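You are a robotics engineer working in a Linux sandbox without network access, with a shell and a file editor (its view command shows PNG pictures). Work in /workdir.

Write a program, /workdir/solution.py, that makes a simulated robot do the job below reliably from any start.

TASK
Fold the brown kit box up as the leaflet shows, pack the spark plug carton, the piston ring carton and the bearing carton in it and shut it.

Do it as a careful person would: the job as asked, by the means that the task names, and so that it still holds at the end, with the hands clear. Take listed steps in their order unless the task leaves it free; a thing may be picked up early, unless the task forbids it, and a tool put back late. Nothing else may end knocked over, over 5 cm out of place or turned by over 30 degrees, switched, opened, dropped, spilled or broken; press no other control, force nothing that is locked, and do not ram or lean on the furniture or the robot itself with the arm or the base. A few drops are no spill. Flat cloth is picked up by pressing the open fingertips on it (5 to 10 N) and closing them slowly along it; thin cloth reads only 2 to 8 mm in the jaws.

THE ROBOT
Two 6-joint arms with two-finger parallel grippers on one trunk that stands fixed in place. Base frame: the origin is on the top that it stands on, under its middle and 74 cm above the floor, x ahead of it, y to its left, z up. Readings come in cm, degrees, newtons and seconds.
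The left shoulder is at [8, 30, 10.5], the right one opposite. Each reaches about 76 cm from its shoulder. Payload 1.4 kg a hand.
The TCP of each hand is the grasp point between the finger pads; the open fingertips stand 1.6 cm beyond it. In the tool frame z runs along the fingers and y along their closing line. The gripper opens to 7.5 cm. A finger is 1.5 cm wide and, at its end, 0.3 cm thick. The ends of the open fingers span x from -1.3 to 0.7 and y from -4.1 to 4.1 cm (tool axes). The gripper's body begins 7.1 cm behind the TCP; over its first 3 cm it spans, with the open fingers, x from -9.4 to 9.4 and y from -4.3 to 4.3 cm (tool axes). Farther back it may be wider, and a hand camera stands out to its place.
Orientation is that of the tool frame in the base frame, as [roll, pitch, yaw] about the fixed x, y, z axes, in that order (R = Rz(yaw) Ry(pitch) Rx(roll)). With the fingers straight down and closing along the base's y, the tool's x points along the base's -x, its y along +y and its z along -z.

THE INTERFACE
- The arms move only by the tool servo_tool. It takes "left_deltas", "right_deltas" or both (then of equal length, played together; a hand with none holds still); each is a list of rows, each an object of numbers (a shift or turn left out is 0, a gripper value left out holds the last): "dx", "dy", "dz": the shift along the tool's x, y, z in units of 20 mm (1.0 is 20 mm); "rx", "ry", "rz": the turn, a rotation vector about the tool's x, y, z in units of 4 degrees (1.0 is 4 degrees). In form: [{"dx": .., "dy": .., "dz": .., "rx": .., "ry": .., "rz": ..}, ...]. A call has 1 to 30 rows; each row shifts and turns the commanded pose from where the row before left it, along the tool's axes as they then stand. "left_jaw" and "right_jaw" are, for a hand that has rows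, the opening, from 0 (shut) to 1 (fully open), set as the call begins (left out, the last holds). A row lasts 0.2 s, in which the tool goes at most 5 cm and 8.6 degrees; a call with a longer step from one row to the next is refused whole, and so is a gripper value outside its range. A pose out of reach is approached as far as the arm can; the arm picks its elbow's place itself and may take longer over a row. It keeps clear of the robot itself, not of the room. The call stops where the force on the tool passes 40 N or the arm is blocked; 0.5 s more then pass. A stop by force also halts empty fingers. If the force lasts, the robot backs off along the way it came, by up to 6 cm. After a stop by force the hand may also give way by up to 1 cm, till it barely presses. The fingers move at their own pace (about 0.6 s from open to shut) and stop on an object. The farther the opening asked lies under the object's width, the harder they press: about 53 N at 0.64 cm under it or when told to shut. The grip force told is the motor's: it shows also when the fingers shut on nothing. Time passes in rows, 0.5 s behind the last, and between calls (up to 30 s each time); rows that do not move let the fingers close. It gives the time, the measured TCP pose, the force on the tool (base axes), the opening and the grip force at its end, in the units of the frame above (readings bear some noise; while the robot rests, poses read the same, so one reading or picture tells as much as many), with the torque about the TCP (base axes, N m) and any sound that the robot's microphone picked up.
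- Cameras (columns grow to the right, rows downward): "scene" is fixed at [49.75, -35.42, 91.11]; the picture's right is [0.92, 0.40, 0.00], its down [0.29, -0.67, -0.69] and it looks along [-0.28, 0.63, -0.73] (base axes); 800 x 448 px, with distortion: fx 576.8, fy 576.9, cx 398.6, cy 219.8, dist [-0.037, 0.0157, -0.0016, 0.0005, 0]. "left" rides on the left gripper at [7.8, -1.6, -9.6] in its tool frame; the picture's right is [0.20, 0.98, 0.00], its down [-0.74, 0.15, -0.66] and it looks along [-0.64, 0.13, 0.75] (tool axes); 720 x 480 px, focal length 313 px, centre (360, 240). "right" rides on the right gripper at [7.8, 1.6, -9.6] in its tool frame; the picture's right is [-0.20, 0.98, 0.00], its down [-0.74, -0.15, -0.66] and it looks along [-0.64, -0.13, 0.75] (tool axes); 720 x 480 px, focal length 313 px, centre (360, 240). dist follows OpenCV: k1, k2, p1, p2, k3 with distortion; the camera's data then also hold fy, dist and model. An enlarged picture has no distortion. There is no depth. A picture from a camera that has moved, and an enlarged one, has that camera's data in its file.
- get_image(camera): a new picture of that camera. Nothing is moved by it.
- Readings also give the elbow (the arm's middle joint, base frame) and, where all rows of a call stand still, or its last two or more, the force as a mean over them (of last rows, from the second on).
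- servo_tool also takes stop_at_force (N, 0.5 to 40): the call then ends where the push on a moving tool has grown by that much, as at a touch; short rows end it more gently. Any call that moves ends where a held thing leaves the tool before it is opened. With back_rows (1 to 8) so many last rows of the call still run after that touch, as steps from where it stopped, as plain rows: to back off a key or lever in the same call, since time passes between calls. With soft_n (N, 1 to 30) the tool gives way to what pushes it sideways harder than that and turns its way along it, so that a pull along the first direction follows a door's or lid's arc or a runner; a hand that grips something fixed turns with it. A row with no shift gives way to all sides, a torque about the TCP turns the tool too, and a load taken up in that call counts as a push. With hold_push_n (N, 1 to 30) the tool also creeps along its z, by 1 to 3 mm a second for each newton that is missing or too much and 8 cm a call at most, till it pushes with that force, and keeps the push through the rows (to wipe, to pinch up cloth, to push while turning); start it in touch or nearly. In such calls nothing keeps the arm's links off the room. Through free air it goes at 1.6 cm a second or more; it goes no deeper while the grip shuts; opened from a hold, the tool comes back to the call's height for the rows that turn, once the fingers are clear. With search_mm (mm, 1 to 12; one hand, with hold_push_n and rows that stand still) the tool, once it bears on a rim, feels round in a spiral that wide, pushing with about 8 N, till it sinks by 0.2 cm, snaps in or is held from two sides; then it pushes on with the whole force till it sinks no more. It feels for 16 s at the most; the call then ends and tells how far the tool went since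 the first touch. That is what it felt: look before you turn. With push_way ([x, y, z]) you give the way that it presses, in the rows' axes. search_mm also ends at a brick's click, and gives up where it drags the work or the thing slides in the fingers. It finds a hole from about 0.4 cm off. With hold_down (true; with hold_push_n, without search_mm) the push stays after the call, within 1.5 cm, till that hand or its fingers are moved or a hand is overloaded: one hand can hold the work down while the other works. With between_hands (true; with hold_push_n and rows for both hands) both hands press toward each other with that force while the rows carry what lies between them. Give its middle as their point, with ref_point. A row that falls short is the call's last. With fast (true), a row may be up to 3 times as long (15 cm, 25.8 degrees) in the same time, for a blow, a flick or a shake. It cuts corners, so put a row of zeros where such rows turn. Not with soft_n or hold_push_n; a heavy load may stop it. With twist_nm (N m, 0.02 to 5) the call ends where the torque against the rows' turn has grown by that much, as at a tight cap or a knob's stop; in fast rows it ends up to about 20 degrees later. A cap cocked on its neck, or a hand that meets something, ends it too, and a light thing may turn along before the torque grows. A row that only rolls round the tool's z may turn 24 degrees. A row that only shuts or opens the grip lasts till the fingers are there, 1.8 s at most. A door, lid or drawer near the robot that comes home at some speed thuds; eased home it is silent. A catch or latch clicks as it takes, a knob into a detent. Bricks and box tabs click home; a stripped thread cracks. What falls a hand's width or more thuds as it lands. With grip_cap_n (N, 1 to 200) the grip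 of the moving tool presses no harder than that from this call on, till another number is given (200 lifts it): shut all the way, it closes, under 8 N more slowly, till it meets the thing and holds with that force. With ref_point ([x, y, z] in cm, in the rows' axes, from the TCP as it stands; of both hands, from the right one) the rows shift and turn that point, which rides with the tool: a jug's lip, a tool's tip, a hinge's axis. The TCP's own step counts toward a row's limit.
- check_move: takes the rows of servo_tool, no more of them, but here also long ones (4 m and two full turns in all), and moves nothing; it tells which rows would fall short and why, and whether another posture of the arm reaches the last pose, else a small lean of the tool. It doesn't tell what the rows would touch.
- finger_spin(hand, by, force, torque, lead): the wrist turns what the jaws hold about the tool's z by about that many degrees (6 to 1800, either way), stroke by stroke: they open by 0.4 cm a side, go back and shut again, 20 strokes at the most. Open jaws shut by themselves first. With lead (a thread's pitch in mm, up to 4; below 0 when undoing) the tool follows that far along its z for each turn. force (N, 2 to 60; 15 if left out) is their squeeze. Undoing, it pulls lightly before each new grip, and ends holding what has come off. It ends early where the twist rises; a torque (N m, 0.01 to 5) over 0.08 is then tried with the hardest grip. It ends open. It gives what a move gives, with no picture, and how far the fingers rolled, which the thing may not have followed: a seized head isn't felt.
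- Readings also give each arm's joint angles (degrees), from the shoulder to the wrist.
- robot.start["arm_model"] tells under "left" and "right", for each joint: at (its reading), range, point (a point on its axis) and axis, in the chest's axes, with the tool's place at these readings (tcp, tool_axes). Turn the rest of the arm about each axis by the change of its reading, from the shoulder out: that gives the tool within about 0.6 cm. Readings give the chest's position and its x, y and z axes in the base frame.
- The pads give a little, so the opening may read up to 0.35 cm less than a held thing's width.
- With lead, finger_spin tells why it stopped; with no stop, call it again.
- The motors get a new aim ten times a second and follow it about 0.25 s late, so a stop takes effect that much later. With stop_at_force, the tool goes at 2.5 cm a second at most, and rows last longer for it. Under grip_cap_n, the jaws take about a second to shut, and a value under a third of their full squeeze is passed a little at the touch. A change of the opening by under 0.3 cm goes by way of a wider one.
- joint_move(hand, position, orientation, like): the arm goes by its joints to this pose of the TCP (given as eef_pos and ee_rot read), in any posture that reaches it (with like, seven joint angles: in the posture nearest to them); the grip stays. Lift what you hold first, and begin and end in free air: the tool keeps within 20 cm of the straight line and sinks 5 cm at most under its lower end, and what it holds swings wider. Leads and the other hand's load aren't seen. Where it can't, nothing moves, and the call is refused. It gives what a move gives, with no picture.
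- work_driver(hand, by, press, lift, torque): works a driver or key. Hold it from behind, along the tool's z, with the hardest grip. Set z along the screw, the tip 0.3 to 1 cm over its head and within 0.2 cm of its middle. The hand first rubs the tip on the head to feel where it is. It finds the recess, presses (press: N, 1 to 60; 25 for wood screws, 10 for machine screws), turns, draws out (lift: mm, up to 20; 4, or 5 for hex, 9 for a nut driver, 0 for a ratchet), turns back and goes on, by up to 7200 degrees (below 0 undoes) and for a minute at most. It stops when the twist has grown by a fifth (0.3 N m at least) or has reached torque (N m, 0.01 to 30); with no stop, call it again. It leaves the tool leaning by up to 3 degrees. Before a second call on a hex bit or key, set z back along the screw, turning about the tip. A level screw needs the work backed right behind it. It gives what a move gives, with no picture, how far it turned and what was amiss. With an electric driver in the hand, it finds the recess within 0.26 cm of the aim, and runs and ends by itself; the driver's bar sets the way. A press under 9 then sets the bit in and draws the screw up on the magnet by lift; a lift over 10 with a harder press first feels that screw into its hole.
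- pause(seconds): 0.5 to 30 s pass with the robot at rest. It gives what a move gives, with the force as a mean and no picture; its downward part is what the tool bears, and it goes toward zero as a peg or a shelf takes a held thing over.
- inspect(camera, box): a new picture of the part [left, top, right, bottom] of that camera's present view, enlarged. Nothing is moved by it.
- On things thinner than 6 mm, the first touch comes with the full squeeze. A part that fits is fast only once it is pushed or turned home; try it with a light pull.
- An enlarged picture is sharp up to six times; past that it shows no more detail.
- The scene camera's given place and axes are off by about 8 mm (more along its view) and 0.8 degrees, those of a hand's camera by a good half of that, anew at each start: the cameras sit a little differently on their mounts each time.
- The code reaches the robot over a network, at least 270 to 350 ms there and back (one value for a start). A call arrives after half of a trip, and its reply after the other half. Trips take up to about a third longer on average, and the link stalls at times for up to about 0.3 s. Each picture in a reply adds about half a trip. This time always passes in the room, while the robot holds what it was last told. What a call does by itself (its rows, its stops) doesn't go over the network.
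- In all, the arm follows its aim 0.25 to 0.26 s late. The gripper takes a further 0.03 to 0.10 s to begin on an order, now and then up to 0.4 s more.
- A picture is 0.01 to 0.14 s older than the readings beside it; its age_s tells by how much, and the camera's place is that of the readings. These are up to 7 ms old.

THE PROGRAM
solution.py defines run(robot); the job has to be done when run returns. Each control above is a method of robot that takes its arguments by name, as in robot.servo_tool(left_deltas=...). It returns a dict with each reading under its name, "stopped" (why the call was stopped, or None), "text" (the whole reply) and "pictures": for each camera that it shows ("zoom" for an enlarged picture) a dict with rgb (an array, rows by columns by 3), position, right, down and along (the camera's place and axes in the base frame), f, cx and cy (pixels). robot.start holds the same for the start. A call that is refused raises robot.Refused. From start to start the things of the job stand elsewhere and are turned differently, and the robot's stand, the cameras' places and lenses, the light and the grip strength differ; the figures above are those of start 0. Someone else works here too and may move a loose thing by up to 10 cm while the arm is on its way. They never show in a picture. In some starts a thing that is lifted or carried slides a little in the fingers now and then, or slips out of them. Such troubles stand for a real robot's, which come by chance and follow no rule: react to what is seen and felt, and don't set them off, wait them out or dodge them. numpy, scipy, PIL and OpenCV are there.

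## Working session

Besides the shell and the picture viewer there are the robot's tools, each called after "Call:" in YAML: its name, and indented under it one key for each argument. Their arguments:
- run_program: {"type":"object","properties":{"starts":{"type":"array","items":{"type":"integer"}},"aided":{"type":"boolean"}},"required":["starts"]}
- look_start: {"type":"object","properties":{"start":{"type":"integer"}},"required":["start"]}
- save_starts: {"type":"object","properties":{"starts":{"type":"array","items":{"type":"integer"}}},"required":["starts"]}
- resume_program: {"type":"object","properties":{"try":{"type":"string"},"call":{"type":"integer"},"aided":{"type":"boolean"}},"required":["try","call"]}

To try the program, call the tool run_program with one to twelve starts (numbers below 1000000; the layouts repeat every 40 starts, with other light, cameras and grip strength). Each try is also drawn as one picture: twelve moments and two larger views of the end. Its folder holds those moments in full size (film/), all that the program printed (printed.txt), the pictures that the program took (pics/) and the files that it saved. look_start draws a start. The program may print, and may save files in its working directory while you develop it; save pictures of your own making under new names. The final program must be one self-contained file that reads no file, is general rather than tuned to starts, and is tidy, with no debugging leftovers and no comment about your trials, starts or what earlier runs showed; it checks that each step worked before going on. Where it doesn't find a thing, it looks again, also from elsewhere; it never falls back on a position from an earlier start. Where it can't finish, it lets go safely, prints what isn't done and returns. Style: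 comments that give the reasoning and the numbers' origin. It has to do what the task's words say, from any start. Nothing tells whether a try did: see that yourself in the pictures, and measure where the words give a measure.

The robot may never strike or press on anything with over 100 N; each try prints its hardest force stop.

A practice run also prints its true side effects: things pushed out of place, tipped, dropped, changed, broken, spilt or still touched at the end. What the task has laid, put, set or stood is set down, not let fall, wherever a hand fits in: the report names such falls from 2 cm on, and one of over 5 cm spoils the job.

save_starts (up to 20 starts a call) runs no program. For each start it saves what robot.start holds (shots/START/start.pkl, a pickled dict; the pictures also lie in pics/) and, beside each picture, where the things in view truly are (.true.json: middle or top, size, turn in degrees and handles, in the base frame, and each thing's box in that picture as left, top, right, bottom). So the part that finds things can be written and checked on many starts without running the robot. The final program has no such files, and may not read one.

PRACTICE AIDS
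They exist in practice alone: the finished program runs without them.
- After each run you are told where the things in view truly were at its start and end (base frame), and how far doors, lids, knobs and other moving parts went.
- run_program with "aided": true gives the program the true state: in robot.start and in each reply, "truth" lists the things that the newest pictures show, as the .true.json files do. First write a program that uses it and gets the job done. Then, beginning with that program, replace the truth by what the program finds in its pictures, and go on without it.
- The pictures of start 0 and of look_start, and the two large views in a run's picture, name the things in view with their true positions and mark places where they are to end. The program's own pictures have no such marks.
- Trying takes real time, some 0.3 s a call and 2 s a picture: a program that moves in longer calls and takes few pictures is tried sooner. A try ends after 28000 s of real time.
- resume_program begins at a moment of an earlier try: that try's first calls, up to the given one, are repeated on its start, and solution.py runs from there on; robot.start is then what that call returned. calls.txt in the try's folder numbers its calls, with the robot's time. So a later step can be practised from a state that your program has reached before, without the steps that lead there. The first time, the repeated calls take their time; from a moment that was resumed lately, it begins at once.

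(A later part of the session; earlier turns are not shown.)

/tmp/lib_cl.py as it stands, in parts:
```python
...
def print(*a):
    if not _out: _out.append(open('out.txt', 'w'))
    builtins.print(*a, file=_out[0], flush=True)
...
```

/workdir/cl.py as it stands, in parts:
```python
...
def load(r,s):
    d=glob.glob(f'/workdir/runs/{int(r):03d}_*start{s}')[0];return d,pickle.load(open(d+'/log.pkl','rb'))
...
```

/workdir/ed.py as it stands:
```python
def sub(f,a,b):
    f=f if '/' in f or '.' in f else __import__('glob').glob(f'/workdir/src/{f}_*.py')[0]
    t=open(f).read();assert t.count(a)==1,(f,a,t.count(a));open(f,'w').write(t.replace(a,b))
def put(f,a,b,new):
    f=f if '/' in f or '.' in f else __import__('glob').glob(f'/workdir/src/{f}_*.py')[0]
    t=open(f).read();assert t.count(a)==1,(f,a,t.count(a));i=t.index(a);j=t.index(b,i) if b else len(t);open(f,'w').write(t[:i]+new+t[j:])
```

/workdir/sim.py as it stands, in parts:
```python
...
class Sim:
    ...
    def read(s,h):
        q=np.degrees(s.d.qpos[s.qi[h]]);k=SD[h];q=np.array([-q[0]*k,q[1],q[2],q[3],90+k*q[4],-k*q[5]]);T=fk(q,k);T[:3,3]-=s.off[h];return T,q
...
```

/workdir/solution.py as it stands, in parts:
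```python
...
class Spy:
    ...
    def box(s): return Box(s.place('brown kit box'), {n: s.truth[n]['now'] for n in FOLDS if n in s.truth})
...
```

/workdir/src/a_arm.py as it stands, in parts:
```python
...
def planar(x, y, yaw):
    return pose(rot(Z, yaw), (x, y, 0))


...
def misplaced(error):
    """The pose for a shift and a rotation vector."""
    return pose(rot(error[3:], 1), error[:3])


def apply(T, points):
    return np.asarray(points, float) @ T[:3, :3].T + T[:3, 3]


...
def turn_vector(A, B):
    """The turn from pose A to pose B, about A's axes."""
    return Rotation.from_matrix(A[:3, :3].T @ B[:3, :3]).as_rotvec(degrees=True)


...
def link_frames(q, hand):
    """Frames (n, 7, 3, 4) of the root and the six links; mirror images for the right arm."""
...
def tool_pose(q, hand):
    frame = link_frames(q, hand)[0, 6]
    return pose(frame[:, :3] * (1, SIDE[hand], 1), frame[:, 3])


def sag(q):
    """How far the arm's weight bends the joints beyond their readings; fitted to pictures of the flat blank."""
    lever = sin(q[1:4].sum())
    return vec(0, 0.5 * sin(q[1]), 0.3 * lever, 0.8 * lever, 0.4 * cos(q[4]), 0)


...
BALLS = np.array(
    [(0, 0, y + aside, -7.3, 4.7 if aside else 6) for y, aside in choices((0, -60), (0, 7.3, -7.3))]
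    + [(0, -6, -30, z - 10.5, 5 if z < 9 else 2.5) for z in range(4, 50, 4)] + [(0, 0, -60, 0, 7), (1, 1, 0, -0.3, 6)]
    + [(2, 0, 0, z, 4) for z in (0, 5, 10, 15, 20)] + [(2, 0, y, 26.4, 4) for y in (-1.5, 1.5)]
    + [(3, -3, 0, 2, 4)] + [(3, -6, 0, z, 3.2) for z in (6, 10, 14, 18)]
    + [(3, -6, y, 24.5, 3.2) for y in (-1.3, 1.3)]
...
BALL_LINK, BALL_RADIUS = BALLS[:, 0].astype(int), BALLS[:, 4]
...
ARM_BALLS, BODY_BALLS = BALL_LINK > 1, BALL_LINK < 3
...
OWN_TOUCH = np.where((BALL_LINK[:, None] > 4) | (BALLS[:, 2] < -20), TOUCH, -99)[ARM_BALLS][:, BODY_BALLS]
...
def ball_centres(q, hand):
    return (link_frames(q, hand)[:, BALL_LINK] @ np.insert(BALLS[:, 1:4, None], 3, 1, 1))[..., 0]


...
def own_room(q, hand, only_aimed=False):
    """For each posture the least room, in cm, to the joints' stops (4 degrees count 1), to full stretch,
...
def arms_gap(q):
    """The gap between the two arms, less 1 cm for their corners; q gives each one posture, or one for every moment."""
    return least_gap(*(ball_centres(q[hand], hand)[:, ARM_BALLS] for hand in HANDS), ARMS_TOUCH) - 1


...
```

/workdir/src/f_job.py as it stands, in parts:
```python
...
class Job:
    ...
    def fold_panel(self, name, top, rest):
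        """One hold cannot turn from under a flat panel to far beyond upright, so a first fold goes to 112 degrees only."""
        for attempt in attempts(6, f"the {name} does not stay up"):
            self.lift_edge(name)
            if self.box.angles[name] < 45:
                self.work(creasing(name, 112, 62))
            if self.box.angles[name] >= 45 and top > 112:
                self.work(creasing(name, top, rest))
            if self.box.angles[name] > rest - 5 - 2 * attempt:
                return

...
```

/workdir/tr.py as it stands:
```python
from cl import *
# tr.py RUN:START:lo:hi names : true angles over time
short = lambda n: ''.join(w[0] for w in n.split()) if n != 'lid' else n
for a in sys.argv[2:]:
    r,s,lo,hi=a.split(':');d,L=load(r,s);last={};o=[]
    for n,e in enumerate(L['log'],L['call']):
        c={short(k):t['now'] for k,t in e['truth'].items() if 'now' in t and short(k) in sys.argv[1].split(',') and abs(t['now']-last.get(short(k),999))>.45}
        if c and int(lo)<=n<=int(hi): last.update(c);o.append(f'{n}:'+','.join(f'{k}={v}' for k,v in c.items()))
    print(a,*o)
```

```bash
cd /workdir; cat > /tmp/a.py <<'E'
exec(open('src/a_arm.py').read())
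np.set_printoptions(precision=1,suppress=True,linewidth=150)
for q in ([43,13,109,52,89,-18],[57,10,115,46,110,-5],[65,15,115,50,130,15],[72,25,112,55,140,28],[78,34,110,61,149,38]):
    q=np.array(q,float)
    c=ball_centres(q,'right')[0]
    A=c[ARM_BALLS];B=c[BODY_BALLS]
    d=np.linalg.norm(A[:,None]-B[None],axis=2)-OWN_TOUCH
    i,j=np.unravel_index(d.argmin(),d.shape)
    print(q,own_room(q,'right'),d.min(),BALLS[ARM_BALLS][i],A[i],BALLS[BODY_BALLS][j],B[j])
    ql=np.array([13,-15,84,76,77,-88.])
    print(' arms gap',arms_gap({'left':ql,'right':q}))
    F=link_frames(q,'right')[0]
    print(F[:,:,3].T)
    k=BALL_LINK==3
    print(c[k].T)
E
python3 /tmp/a.py; sed -n '578,584p' runs/060_start65/calls.txt | cut -c1-400; ls runs/060_start65/film; ls runs/060_start65/pics | wc -l
```

```text
[ 43.  13. 109.  52.  89. -18.] [9.] 11.36748526176868 [  6.    8.5  -2.  -11.    2.1] [ 22.3 -17.5  14. ] [ 2.  0.  0. 10.  4.] [  9.1 -27.1  20.2]
 arms gap [21.5]
[[  6.    6.    7.5  11.8  29.3  29.9  28.9]
 [-30.  -30.  -28.6 -24.6  -8.2  -7.7 -10.2]
 [ 10.5  10.5  10.5  36.2  28.3  21.    4. ]]
[[ 14.2  17.9  20.3  22.8  25.3  28.4  30.2]
 [-22.3 -18.9 -16.6 -14.3 -12.   -7.3  -9.2]
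 [ 37.7  38.1  36.   33.9  31.8  28.3  28.3]]
[ 57.  10. 115.  46. 110.  -5.] [10.1] 10.091567421232245 [  6.    8.5  -2.  -11.    2.1] [ 17.4 -14.4  12.5] [ 0.   0.  -7.3 -7.3  4.7] [  6.  -22.7   3.2]
 arms gap [17.8]
[[  6.    6.    7.1   9.6  22.4  23.   27. ]
 [-30.  -30.  -28.3 -24.5  -4.8  -3.8  -8.7]
 [ 10.5  10.5  10.5  36.5  27.4  20.    4.1]]
[[ 11.4  14.1  15.9  17.7  19.5  21.3  23.5]
 [-21.7 -17.5 -14.7 -12.   -9.2  -4.1  -5.5]
 [ 37.8  38.   35.7  33.4  31.1  27.4  27.4]]
[ 65.  15. 115.  50. 130.  15.] [7.9] 7.919244121731804 [  6.    8.5  -2.  -11.    2.1] [ 13.9 -12.1   9.8] [ 0.   0.  -7.3 -7.3  4.7] [  6.  -22.7   3.2]
 arms gap [17.9]
[[  6.    6.    6.8   9.7  19.3  19.3  26.4]
 [-30.  -30.  -28.2 -22.   -1.5  -1.5  -9.5]
 [ 10.5  10.5  10.5  36.   24.8  17.4   4. ]]
[[ 11.2  13.3  14.6  15.9  17.2  18.1  20.5]
 [-18.9 -14.3 -11.6  -8.8  -6.   -0.9  -2. ]
 [ 37.   36.7  34.2  31.6  29.   24.8  24.8]]
[ 72.  25. 112.  55. 140.  28.] [7.2] 7.160615963504322 [  6.    8.5  -2.  -11.    2.1] [ 11.6 -10.3   6.1] [ 0.   0.  -7.3 -7.3  4.7] [  6.  -22.7   3.2]
 arms gap [16.]
[[  6.    6.    6.6  10.1  16.6  16.1  25. ]
 [-30.  -30.  -28.1 -17.5   2.6   1.1  -8.4]
 [ 10.5  10.5  10.5  34.4  20.6  13.4   2.2]]
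[[ 11.2  12.7  13.5  14.4  15.2  15.3  17.8]
 [-14.1  -9.4  -6.8  -4.2  -1.6   3.    2.2]
 [ 35.   34.1  31.2  28.3  25.4  20.6  20.6]]
[ 78.  34. 110.  61. 149.  38.] [4.8] 4.795276477102602 [5.  0.  0.  0.  3.3] [12.8  2.2  9.4] [  0.   -6.  -30.   -2.5   5. ] [0. 0. 8.]
 arms gap [14.2]
[[  6.    6.    6.4   9.5  13.5  12.8  23.8]
 [-30.  -30.  -28.  -13.6   5.2   2.2  -8.1]
 [ 10.5  10.5  10.5  32.4  16.1   9.4   1. ]]
[[ 10.2  11.2  11.7  12.2  12.7  12.2  14.8]
 [-10.1  -5.4  -3.1  -0.8   1.5   5.5   5. ]
 [ 32.5  31.1  27.8  24.6  21.4  16.1  16.1]]
578 1610.5 s servo_tool
579 1612.0 s servo_tool
580 1614.7 s servo_tool
581 1621.6 s servo_tool
582 1625.0 s servo_tool
583 1627.9 s servo_tool
584 1629.4 s servo_tool
00_0s.png
01_81s.png
02_139s.png
03_228s.png
04_366s.png
05_580s.png
06_797s.png
07_1037s.png
08_1292s.png
09_1597s.png
10_1969s.png
11_2243s.png
334
```

```bash
cd /workdir; cat src/dev.py; grep -l "leant" runs/*/out.txt | wc -l; for f in $(grep -l leant runs/0[45]*/out.txt); do echo $f $(grep -c leant $f) $(grep leant $f | head -2); done | tail -30
```

```text
# ---- development only
import pickle, builtins, time, traceback, base64, types
np.set_printoptions(precision=1, suppress=True, linewidth=200)
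P = globals().get('P', {})
_out = []
def print(*a):
    if not _out: _out.append(open('out.txt', 'w'))
    builtins.print(*a, file=_out[0], flush=True)
short = lambda n: ''.join(w[0] for w in n.split()) if n != 'lid' else n
fm = lambda v, d=1: str(np.round(v, d).tolist()).replace(' ', '').replace('.0,', ',').replace('.0]', ']')
class Spy:
    def __init__(s, robot):
        s.r, s.start, s.Refused, s.truth, s.log, s.local, s.fresh, s.looks = robot, robot.start, robot.Refused, {}, [], type(robot).__name__ == 'Sim', {}, []
        s.note('start', robot.start, {})
    n = property(lambda s: len(s.log) - 1 + P.get('call', 0))
    def note(s, name, r, k):
        if 'left_eef_pos' in r: s.last = r
        s.now = {t['name'].replace('brown kit box ', ''): t for t in r.get('truth', [])}; s.truth.update(s.now); s.fresh.update(s.now if name == 'get_image' else {})
        s.log.append(dict(name=name, read={k: v for k, v in s.last.items() if k not in ('pictures', 'truth', 'text')}, truth=s.now, pics={c: {k: v for k, v in (p or {}).items() if k != 'rgb'} for c, p in r['pictures'].items()}))
        extra = [l for l in r['text'].split('\n') if l and not l.startswith(('clock', 'left_', 'right_', 'chest', 'left joints', 'right joints', 'stops so'))]
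        if extra and name == 'servo_tool': print('  !', s.n, [e[:160] for e in extra])
        return r
    def __getattr__(s, name): return lambda **k: s.note(name, getattr(s.r, name)(**k), k)
    G = np.eye(4)
    def place(s, n): t = s.truth[n]; return place_of(s.G @ planar(*t['centre'][:2], t['yaw']))
    def box(s): return Box(s.place('brown kit box'), {n: s.truth[n]['now'] for n in FOLDS if n in s.truth})
NAMES = dict(black='spares tray', yellow='spark plug carton', blue='piston ring carton', green='bearing carton')
class DevEyes(Eyes):
    def picture(e, hand):
        v = super().picture(hand); v.n = e.s.n; v.read = e.s.log[-1]['read']; v.truth = e.s.now; return v
    def match(e, view, guesses, names, spreads=(0, 12)):
        rec = dict(n=view.n, hand=view.hand, state=e.state.copy(), cov=e.covariance.copy(), guesses=[(g.place, g.angles) for g in guesses], names=list(names), spreads=spreads, read=view.read, grey=view.grey, truth=view.truth, G=e.s.G)
        f = super().match(view, guesses, names, spreads)
        if not e.__dict__.get('quiet'):
            e.s.looks.append(dict(rec, fit=f and (f.box.place, f.box.angles, f.state))); e.tags.append(view.hand[0] + ('%d/%d' % (100 * f.borne.sum() / f.seen.sum(), f.seen.sum()) + '?' * len(doubtful(f, names)) if f else '-'))
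        return f
    def search_box(e, box, views):
        e.quiet = 1; b = super().search_box(box, views); e.quiet = 0; print(e.s.n, 'search', fm(b.place)); return b
    def judge(e, b, tag, names):
        s = e.s; o = [s.n, tag, *e.tags, fm(b.place)]; e.tags = []; bad = False
        if 'brown kit box' in s.fresh:
            t = s.box(); d = b.place - t.place; d[2] = wrap(d[2]); o += ['d' + fm(d)]; bad = np.hypot(*d[:2]) > (1.2 if s.G[0, 3] else 2.5) or abs(d[2]) > 4
            for n in FOLDS:
                if n in s.fresh:
                    m = abs(b.angles[n] - t.angles[n])
                    if n in names or m > 5: o += ['%s=%.0f(%.0f)' % (short(n), b.angles[n], t.angles[n])]
                    bad |= m > (40 if n in ('wall top', 'inner wall') else 14)
            if bad:
                o += ['WRONG']
                if P.get('fix'): b = Box(t.place, {**b.angles, **{n: t.angles[n] for n in FOLDS if n in s.fresh}})
        else: o += ['%s=%.0f' % (short(n), b.angles[n]) for n in names]
        if tag == 'look' or names or bad: print(*o)
        return b
    def find_box(e, guesses, names=(), count=1):
        e.s.fresh = {}; e.tags = []
        try: b = super().find_box(guesses, names, count)
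        except Trouble as t:
            print('LOST', t, *e.tags)
            if not P.get('fix'): raise
            b = guesses[0]
        return e.judge(b, 'look', names)
    def glance(e, hand, *g, **k):
        e.s.fresh = {}; e.tags = []; b = super().glance(hand, *g, **k)
        if not b: print(e.s.n, 'GLANCE fails')
        return b and (e.judge(b, 'glance', BACK) if g[1:] else b)
class TrueEyes(DevEyes):
    def picture(e, hand):
        e.s.get_image(camera=hand); v = View.__new__(View); v.lens = e.lenses[hand]; v.camera = e.arms.pose(hand) @ v.lens.mount; v.free = v.lens.past_gripper(OPEN); return v
    def find_box(e, guesses, names=(), count=1):
        e.tags = []; used = {}
        for k in range(min(count, 2)): e.view_of(guesses[0].edge_points()[EDGE_CREASE == 0][::5], swung_by(names)[EDGE_PANEL[EDGE_CREASE == 0][::5]] + .15, [HANDS[k]] if count > 1 else HANDS, used)
        b = e.s.box(); print(e.s.n, 'look', fm(b.place), *['%s=%.0f' % (short(n), b.angles[n]) for n in names]); return b
    def glance(e, hand, *g, **k): return e.s.box()
    def find_all(e):
        e.survey(); return e.s.box(), TRAY.at(e.s.place('spares tray')), {n: c.at(e.s.place(n)) for n, c in CARTONS.items()}
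class DevJob(Job):
    def make_room(j, task):
        w = super().make_room(task); script = task.script; f = getattr(script, 'func', script)
        print(j.s.n, '>', f.__name__, short(getattr(script, 'keywords', {}).get('name', '')), *w, 'room %.1f' % script_room(script(j.box.at(ORIGIN), *w), [j.box.frame], j.box.at(ORIGIN).standing(task.outcome))[0]); return w
    def move_box(j, goal): print(j.s.n, 'move box to', fm(goal)); super().move_box(goal)
    def move_tray(j, goal): print(j.s.n, 'move tray to', fm(goal)); super().move_tray(goal)
    def look(j, *a, **k):
        if j.s.local and a and list(a[0].values()) == [24]: j.s.r.fold({n: 22 for n in a[0]}, j.s.r.d.eq_active[-1])
        if 'places' in k: print(j.s.n, 'to', fm(k['places'][-1], 0))
        super().look(*a, **k); j.keep()
    def keep(j):
        e = j.eyes; j.kept[j.s.n] = dict(state=e.state.copy(), cov=e.covariance.astype('f4'), greys=dict(e.greys), lenses={h: vars(l) for h, l in e.lenses.items()}, box=(j.box.place, j.box.angles), tray=j.tray.place, home=j.tray_home, front=j.tray_hand, cartons={n: c.place for n, c in j.cartons.items()}, G=j.s.G, step=j.step)
_spot, _run = spot, run
def run(robot):
    global spot, sag
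    s = Spy(robot); K = P.get('kept') and pickle.loads(base64.b64decode(P['kept']))
    if s.local: sag = lambda q: 0
    a = Arms(s); E = TrueEyes if s.local else DevEyes
    if s.local or K:
        s.start = dict(s.start, pictures={h: dict(rgb=np.zeros((480, 720, 3)), f=313, cx=360, cy=240, position=apply(a.sent[h], (7.8, -1.6 * SIDE[h], -9.6)), **{k: a.sent[h][:3, :3] @ v for k, v in dict(right=(.2 * SIDE[h], .98, 0), down=(-.74, .15 * SIDE[h], -.66), along=(-.64, .13 * SIDE[h], .75)).items()}) for h in HANDS})
    e = E(a); j = DevJob(a, e); e.s = j.s = s; e.tags = []; j.kept = {}
    def spot(view, block, spread, *least):
        n = NAMES[block.colour]; f = block.at(s.place(n)) if s.local else _spot(view, block, spread, *least); d = ''
        if f and n in s.now and not s.local: d = f.place - s.place(n); d[2] = wrap(d[2], 90 if block.colour == 'blue' else 180); d = 'd' + fm(d)
        print(s.n, 'spot', block.colour, fm(f.place) if f else 'NONE', d, *(['z', s.now[n]['centre'][2], s.now[n].get('tilt', '')] if n in s.now else [])); return f
    if K:
        e.believe(K['state'], K['cov'].astype(float) + 1e-6 * np.eye(59)); e.greys = K['greys']; e.first_pictures = {h: [0] * 7 for h in HANDS}
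        for h in HANDS: vars(e.lenses[h]).update(K['lenses'][h])
        j.box, j.tray, j.tray_home, j.tray_hand, s.G = Box(*K['box']), TRAY.at(K['tray']), K['home'], K['front'], K['G']; j.cartons = {n: CARTONS[n].at(p) for n, p in K['cartons'].items()}; j.keep_above([j.box])
        if K['step'] > 3: e.locked = {**dict(zip(FRONT, (89.5, 84, 95))), **dict.fromkeys((*SIDES, 'left front ear', 'right front ear'), 90.3)}
    elif P.get('first'):
        j.box, j.tray, j.cartons = e.find_all(); j.tray_hand = 'left' if j.tray.place[1] > j.box.place[1] else 'right'
    try:
        j.step = P.get('first', K['step'] if K else 0)
        if 'exp' in globals(): exp(s, a, j)
        for j.step, (name, step) in list(enumerate(j.steps()))[j.step:P.get('last', 99) + 1]:
            print('==', j.step, name, 'call', s.n, 'clock', round(s.last['clock']))
            try: step()
            except Trouble as t:
                if not P.get('go') or j.step == 0: raise
                print('TROUBLE', t); a.back_off()
            if j.step == 0 and 'brown kit box' in s.truth and not s.local: s.G = j.box.frame @ np.linalg.inv(s.box().frame); print('errors', fm(e.state[:18]), fm(e.state[18:36]))
            if s.local and s.r.__dict__.get('clicked'): s.r.d.eq_active[-3:] = True
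        print('DONE')
    except Exception as t:
        print('TROUBLE', t if isinstance(t, Trouble) else '|'.join(l.strip() for l in traceback.format_exc().split('\n') if '^^' not in l)[-330:]); a.back_off()
    finally:
        if not s.local: pickle.dump(dict(log=s.log, looks=s.looks, kept=j.kept, lenses={h: vars(l) for h, l in e.lenses.items()}, call=P.get('call', 0)), open('log.pkl', 'wb'))
    for h in HANDS:
        with suppress(Trouble): a.park(h)
    s.get_image(camera='scene')
    print('END clock', round(s.last['clock']), *['%s=%.0f' % (short(k), t['now']) for k, t in s.truth.items() if 'now' in t])
4
runs/050_start24/out.txt 8 ! 74 ['the right forearm leant on something, up to 12 N', 'stopped in row 9 (right hand): the arm was blocked (forearm on the other arm); the commanded pose is now the measured one'] ! 75 ['the left forearm leant on something, up to 8 N', 'stopped in row 7 (right hand): the arm was blocked (forearm on the other arm); the commanded pose is now the measured one']
runs/053_start14/out.txt 1 ! 826 ['the left forearm leant on something, up to 17 N', 'stopped in row 5 (left hand): the arm was blocked (forearm on something outside); the commanded pose is now the measured one']
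```

```bash
cd /workdir; cat > /tmp/a.py <<'E'
exec(open('src/a_arm.py').read()); exec(open('src/b_box.py').read())
np.set_printoptions(precision=1,suppress=True,linewidth=150)
q=np.array([78,34,110,61,149,38.])
c=ball_centres(q,'right')[0]
B=np.linalg.inv(planar(30.4,8.3,149))
for b,p in zip(BALLS,c):
    if b[0] in (3,4,5): print(b,p,apply(B,p))
E
python3 /tmp/a.py; ./olq 60:65:520:620; python3 tr.py llw,rlw,lf 60:65:560:605
```

```text
[ 3. -3.  0.  2.  4.] [ 10.2 -10.1  32.5] [ 7.8 26.1 32.5]
[ 3.  -6.   0.   6.   3.2] [11.2 -5.4 31.1] [ 9.4 21.6 31.1]
[ 3.  -6.   0.  10.   3.2] [11.7 -3.1 27.8] [10.1 19.4 27.8]
[ 3.  -6.   0.  14.   3.2] [12.2 -0.8 24.6] [10.9 17.2 24.6]
[ 3.  -6.   0.  18.   3.2] [12.7  1.5 21.4] [11.7 15.  21.4]
[ 3.  -6.  -1.3 24.5  3.2] [12.2  5.5 16.1] [14.1 11.8 16.1]
[ 3.  -6.   1.3 24.5  3.2] [14.8  5.  16.1] [11.7 10.9 16.1]
[4.  0.  0.  2.  3.2] [13.3  4.4 14.3] [12.6 12.1 14.3]
[ 4.  -4.   0.   3.5  3. ] [13.9  7.3 11.2] [13.6  9.3 11.2]
[ 4.  -7.   0.   7.4  3.2] [14.2  8.4  6.4] [14.   8.3  6.4]
[ 4.  -4.   0.   7.4  3.2] [13.6  5.7  7.7] [13.1 10.9  7.7]
[5.  0.  0.  0.  3.3] [12.8  2.2  9.4] [11.9 14.3  9.4]
[5.  0.  0.  3.  3.2] [15.2  1.   8. ] [ 9.3 14.1  8. ]
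[60:65:520:620] 528 [26.2,-3.4,187.3] llw=17(17); 528 > pu llw R -1 -10 0 1.7; 540 [25.2,-3.5,185.4] llw=27(28); 540 MB [30,8,148]; 550 [30.8,7.8,148.1]; 550 > co llw R -1 20 0 4.2; 563 [30.7,8.1,148.7] llw=64(65); 563 > co llw R -1 12 0 1.7; 575 [30.4,8.3,149.3] llw=86(93); 575 > co llw R -1 0 0.5 2.4; !581 ['the R forearm leant on something, up to 15 N']; !582 ['the R forearm leant on something, up to 12 N']; !583 ['the R forearm leant on something, up to 12 N']; 587 [30.3,8.7,149.5] llw=85(93); 587 > co llw R -1 0 0.5 2.5; !593 ['the R forearm leant on something, up to 17 N']; !594 ['the R forearm leant on something, up to 15 N']; !595 ['the R forearm leant on something, up to 15 N']; 599 [30.1,8.9,149.6] llw=85(93); 599 MB [32,8,156]; 610 [32.9,7.3,156.3] llw=88(93); 610 > pu rlw R 1 0 0 4.5
60:65:560:605 560:llw=64.6,lf=21.7,rlw=0.5 568:llw=66.0 569:llw=158.3 571:llw=110.6 572:llw=93.3 580:llw=89.0 581:llw=154.2 583:llw=109.3,rlw=1.2 584:llw=93.3 592:llw=87.8 593:llw=153.5 595:llw=109.2 596:llw=93.3
```

View /workdir/runs/060_start65/film/09_1597s.png

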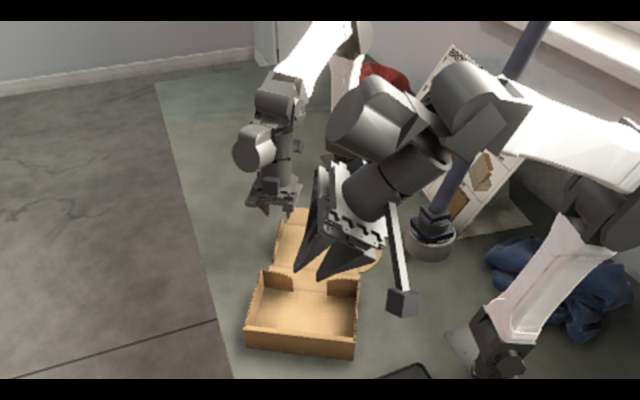

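```bash
cd /workdir; python3 - <<'E'
import pickle
L=pickle.load(open('runs/060_start65/log.pkl','rb'))['log']
for n in (569,570,581,582,583,593,594):
    r=L[n]['read']; print(n,{k:v for k,v in r.items() if k.startswith('right') or k=='left_joint angles'})
E
```

```text
569 {'left_joint angles': [13.0, -14.8, 0.0, 83.6, 75.8, 77.0, -87.9], 'right_eef_pos': [23.74, -8.68, 0.71], 'right_ee_rot': [-114.0, 11.7, -109.0], 'right_contact_force': [1.6, -1.4, 5.4], 'right_mean force': [1.42, -0.85, 5.05], 'right_ft_torque': [-0.08, -0.03, 0.02], 'right_opening': 0.21, 'right_grasp_force': 51.9, 'right_joint angles': [81.5, 26.8, 0.0, 124.5, 40.9, 156.0, 26.0], 'right_elbow': [8.01, -16.19, 34.09], "right joints allow a turn about the tool's z of": [90.0, -40.0]}
570 {'left_joint angles': [13.0, -14.8, 0.0, 83.6, 75.8, 77.0, -87.9], 'right_eef_pos': [23.74, -8.68, 0.7], 'right_ee_rot': [-113.9, 11.6, -109.0], 'right_contact_force': [1.9, -0.9, 5.0], 'right_mean force': [1.63, -0.7, 5.06], 'right_ft_torque': [-0.07, -0.05, 0.05], 'right_opening': 0.21, 'right_grasp_force': 51.9, 'right_joint angles': [81.5, 26.8, 0.0, 124.5, 40.9, 156.0, 26.0], 'right_elbow': [8.01, -16.19, 34.09], "right joints allow a turn about the tool's z of": [90.0, -40.0]}
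581 {'left_joint angles': [13.0, -14.8, 0.0, 83.5, 75.8, 77.0, -88.0], 'right_eef_pos': [23.71, -7.88, 0.73], 'right_ee_rot': [-118.5, 8.5, -120.9], 'right_contact_force': [0.8, 1.9, 7.4], 'right_mean force': [0.84, 2.28, 7.19], 'right_ft_torque': [-0.57, 0.37, -0.09], 'right_opening': 0.21, 'right_grasp_force': 51.7, 'right_joint angles': [78.1, 34.6, 0.0, 109.5, 60.9, 148.7, 38.3], 'right_elbow': [9.51, -13.39, 32.21], "right joints allow a turn about the tool's z of": [70.0, -90.0]}
582 {'left_joint angles': [13.0, -14.8, 0.0, 83.5, 75.8, 76.9, -88.0], 'right_eef_pos': [23.71, -7.88, 0.73], 'right_ee_rot': [-118.4, 8.4, -120.8], 'right_contact_force': [0.6, 1.9, 6.8], 'right_mean force': [0.54, 2.4, 7.34], 'right_ft_torque': [-0.63, 0.28, -0.07], 'right_opening': 0.21, 'right_grasp_force': 51.4, 'right_joint angles': [78.1, 34.6, 0.0, 109.5, 60.9, 148.7, 38.3], 'right_elbow': [9.51, -13.39, 32.21], "right joints allow a turn about the tool's z of": [70.0, -90.0]}
583 {'left_joint angles': [13.0, -14.8, 0.0, 83.5, 75.8, 76.9, -88.0], 'right_eef_pos': [27.22, -8.93, 4.13], 'right_ee_rot': [-159.2, 7.1, -119.0], 'right_contact_force': [-0.8, -1.0, -0.3], 'right_ft_torque': [0.04, 0.0, -0.03], 'right_opening': 0.21, 'right_grasp_force': 52.1, 'right_joint angles': [56.5, 10.0, 0.0, 114.8, 46.3, 110.1, -4.8], 'right_elbow': [9.6, -24.5, 36.5], "right joints allow a turn about the tool's z of": [130.0, -120.0]}
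593 {'left_joint angles': [12.9, -14.9, 0.0, 83.5, 75.7, 76.9, -88.0], 'right_eef_pos': [23.76, -7.5, 0.75], 'right_ee_rot': [-118.7, 8.8, -121.0], 'right_contact_force': [1.1, 2.9, 7.4], 'right_mean force': [0.77, 2.42, 6.71], 'right_ft_torque': [-0.68, 0.42, 0.02], 'right_opening': 0.21, 'right_grasp_force': 51.6, 'right_joint angles': [78.1, 34.9, 0.0, 108.6, 61.2, 148.5, 38.3], 'right_elbow': [9.51, -13.28, 32.2], "right joints allow a turn about the tool's z of": [70.0, -90.0]}
594 {'left_joint angles': [12.9, -14.9, 0.0, 83.5, 75.7, 76.9, -88.0], 'right_eef_pos': [23.76, -7.48, 0.74], 'right_ee_rot': [-118.7, 8.8, -121.0], 'right_contact_force': [1.1, 3.3, 7.0], 'right_mean force': [0.6, 2.71, 6.88], 'right_ft_torque': [-0.68, 0.39, 0.07], 'right_opening': 0.21, 'right_grasp_force': 52.5, 'right_joint angles': [78.2, 34.9, 0.0, 108.6, 61.2, 148.5, 38.3], 'right_elbow': [9.51, -13.28, 32.2], "right joints allow a turn about the tool's z of": [70.0, -90.0]}
```

```bash
cd /workdir; cat > /tmp/a.py <<'E'
import pickle
exec(open('src/a_arm.py').read()); exec(open('src/b_box.py').read())
np.set_printoptions(precision=2,suppress=True,linewidth=150)
D=pickle.load(open('runs/060_start65/log.pkl','rb'));L=D['log']
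for n in (568,569,570,580,581,582,593,594):
    r=L[n]['read']; q=np.delete(r['right_joint angles'],2); F=np.array(r.get('right_mean force',r['right_contact_force'])); T=np.array(r['right_ft_torque'])
    P0=tool_pose(q,'right'); tau=[]
    for k in range(6):
        P=tool_pose(q+0.01*np.eye(6)[k],'right'); w=P0[:3,:3]@turn_vector(P0,P)/0.01; v=(P-P0)[:3,3]/100/np.radians(.01); tau.append(v@F+w@T)
    print(n,q,np.array(tau))
k=D['kept'][575]; print(k['state'][18:36],k['box'][0],k['tray'])
r=L[581]['read']; q=np.delete(r['right_joint angles'],2); e=k['state'][18:30]
qq=q+e[:6]+sag(q); print(qq)
c=apply(misplaced(e[6:12]),ball_centres(qq,'right')[0]); B=np.linalg.inv(planar(*k['box'][0]))
for b,p in zip(BALLS,c):
    if b[0] in (4,5,6): print(b,p,apply(B,p))
import json,glob
for t in L[0]['truth'].values():
    if 'now' not in t: print(t)
E
python3 /tmp/a.py
```

```text
568 [ 26.1  14.2 109.9  52.1  64.1 -32.1] [ 0.06 -0.16 -0.26 -0.12 -0.1  -0.03]
569 [ 81.5  26.8 124.5  40.9 156.   26. ] [-0.43 -0.96 -0.21  0.53  0.87 -0.3 ]
570 [ 81.5  26.8 124.5  40.9 156.   26. ] [-0.42 -0.99 -0.28  0.49  0.91 -0.3 ]
580 [ 42.8  12.9 109.2  51.7  89.3 -18. ] [-0.02 -0.45 -0.36 -0.03 -0.04 -0.06]
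581 [ 78.1  34.6 109.5  60.9 148.7  38.3] [ 0.13 -1.28 -0.72  1.05  0.74 -0.81]
582 [ 78.1  34.6 109.5  60.9 148.7  38.3] [ 0.24 -1.28 -0.71  1.1   0.83 -0.83]
593 [ 78.1  34.9 108.6  61.2 148.5  38.3] [ 0.28 -1.08 -0.62  1.09  0.7  -0.94]
594 [ 78.2  34.9 108.6  61.2 148.5  38.3] [ 0.41 -1.15 -0.72  1.07  0.76 -0.95]
[-1.27  0.18  0.33  6.97  0.27  0.33  0.76 -0.12 -0.12  0.66 -0.34  0.11 -0.35 -0.29 -0.76  0.5  -0.17 -0.29] [ 30.41   8.35 149.29] [  28.05   30.05 -271.5 ]
[ 76.83  35.06 109.71  67.53 148.63  38.63]
[4.  0.  0.  2.  3.2] [14.67  3.96 13.88] [11.29 11.81 13.88]
[ 4.  -4.   0.   3.5  3. ] [15.28  6.51 10.51] [12.07  9.31 10.51]
[ 4.  -7.   0.   7.4  3.2] [15.41  7.    5.61] [12.21  8.82  5.61]
[ 4.  -4.   0.   7.4  3.2] [14.83  4.52  7.19] [11.44 11.25  7.19]
[5.  0.  0.  0.  3.3] [14.05  1.2   9.28] [10.41 14.5   9.28]
[5.  0.  0.  3.  3.2] [16.36 -0.18  7.96] [ 7.72 14.5   7.96]
[  6.   -4.4   0.  -11.    3.4] [18.37 -1.37  6.81] [ 5.39 14.51  6.81]
[ 6.  -7.5 -2.3 -8.6  2.3] [21.05  0.77  3.83] [ 4.17 11.29  3.83]
[ 6.  -7.5  2.3 -8.6  2.3] [22.67 -0.47  7.96] [ 2.15 11.53  7.96]
[ 6.  -4.  -2.3 -8.6  2.3] [19.2  -2.19  3.67] [ 4.26 14.79  3.67]
[ 6.  -4.   2.3 -8.6  2.3] [20.82 -3.43  7.8 ] [ 2.23 15.02  7.8 ]
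[ 6.  -0.5 -2.3 -8.6  2.3] [17.35 -5.16  3.51] [ 4.34 18.28  3.51]
[ 6.  -0.5  2.3 -8.6  2.3] [18.97 -6.39  7.64] [ 2.31 18.52  7.64]
[  6.    8.5  -2.  -11.    2.1] [ 10.83 -11.76   4.43] [ 6.57 27.29  4.43]
[  6.    4.   -1.  -12.    1.5] [12.8  -7.76  5.97] [ 6.92 22.84  5.97]
[ 6.  -2.5 -4.  -5.5  2.2] [20.2  -4.43  0.71] [ 2.26 16.2   0.71]
[ 6.  -2.5  4.  -5.5  2.2] [23.02 -6.58  7.89] [-1.27 16.61  7.89]
[6. 0. 0. 0. 1.] [ 24.53 -10.14   1.76] [-4.38 18.9   1.76]
[ 6.  -0.7 -3.8 -0.2  1.1] [23.4  -8.44 -1.53] [-2.55 18.01 -1.53]
[ 6.  -0.6 -4.6 -4.4  1.5] [19.83 -6.38 -0.4 ] [ 1.58 18.07 -0.4 ]
[ 6.  -7.2 -4.1 -6.5  2.4] [21.88  0.04  1.28] [ 3.09 11.5   1.28]
[ 6.  -0.7  3.8 -0.2  1.1] [ 26.08 -10.48   5.29] [-5.89 18.4   5.29]
[ 6.  -0.6  4.6 -4.4  1.5] [23.07 -8.86  7.85] [-2.47 18.54  7.85]
[ 6.  -7.2  4.1 -6.5  2.4] [24.77 -2.17  8.63] [-0.52 11.92  8.63]
{'name': 'brown kit box', 'centre': [23.7, -22.0, 0.2], 'size': [18.3, 13.8, 0.3], 'yaw': 102.0, 'tilt': 0, 'foot_top_z': [0.0, 0.3]}
{'name': 'spark plug carton', 'centre': [22.8, 13.6, 1.5], 'size': [8.6, 2.2, 2.2], 'yaw': -95.0, 'tilt': 0, 'foot_top_z': [0.4, 2.6]}
{'name': 'brown kit box inside', 'top': [23.6, -22.1, 0.3], 'size': [15.6, 10.1], 'yaw': 102.0}
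{'name': 'piston ring carton', 'centre': [15.0, 14.2, 1.3], 'size': [5.6, 5.6, 1.7], 'yaw': -95.0, 'tilt': 0, 'foot_top_z': [0.4, 2.1]}
{'name': 'bearing carton', 'centre': [6.7, 14.9, 1.4], 'size': [4.4, 3.4, 2.0], 'yaw': -95.0, 'tilt': 0, 'foot_top_z': [0.4, 2.4]}
{'name': 'spares tray', 'centre': [14.7, 14.3, 0.5], 'size': [13.0, 25.0, 1.0], 'yaw': -95.0, 'tilt': 0, 'foot_top_z': [0.0, 1.0]}
```

```bash
cd /workdir; cp -r src old/src15; python3 - <<'E'
from ed import *
sub('f',"if self.box.angles[name] > rest - 5 - 2 * attempt:","if self.box.angles[name] > min(rest - 5, 84) - 2 * attempt:")
E
grep -n "min(rest" src/f_job.py; ./mk final; python3 -c "import solution; print('ok')"; python3 -m pyflakes solution.py 2>&1 | head; wc solution.py
```

```text
302:            if self.box.angles[name] > min(rest - 5, 84) - 2 * attempt:
ok
python3.13: No module named pyflakes
  1987  13687 105027 solution.py
```

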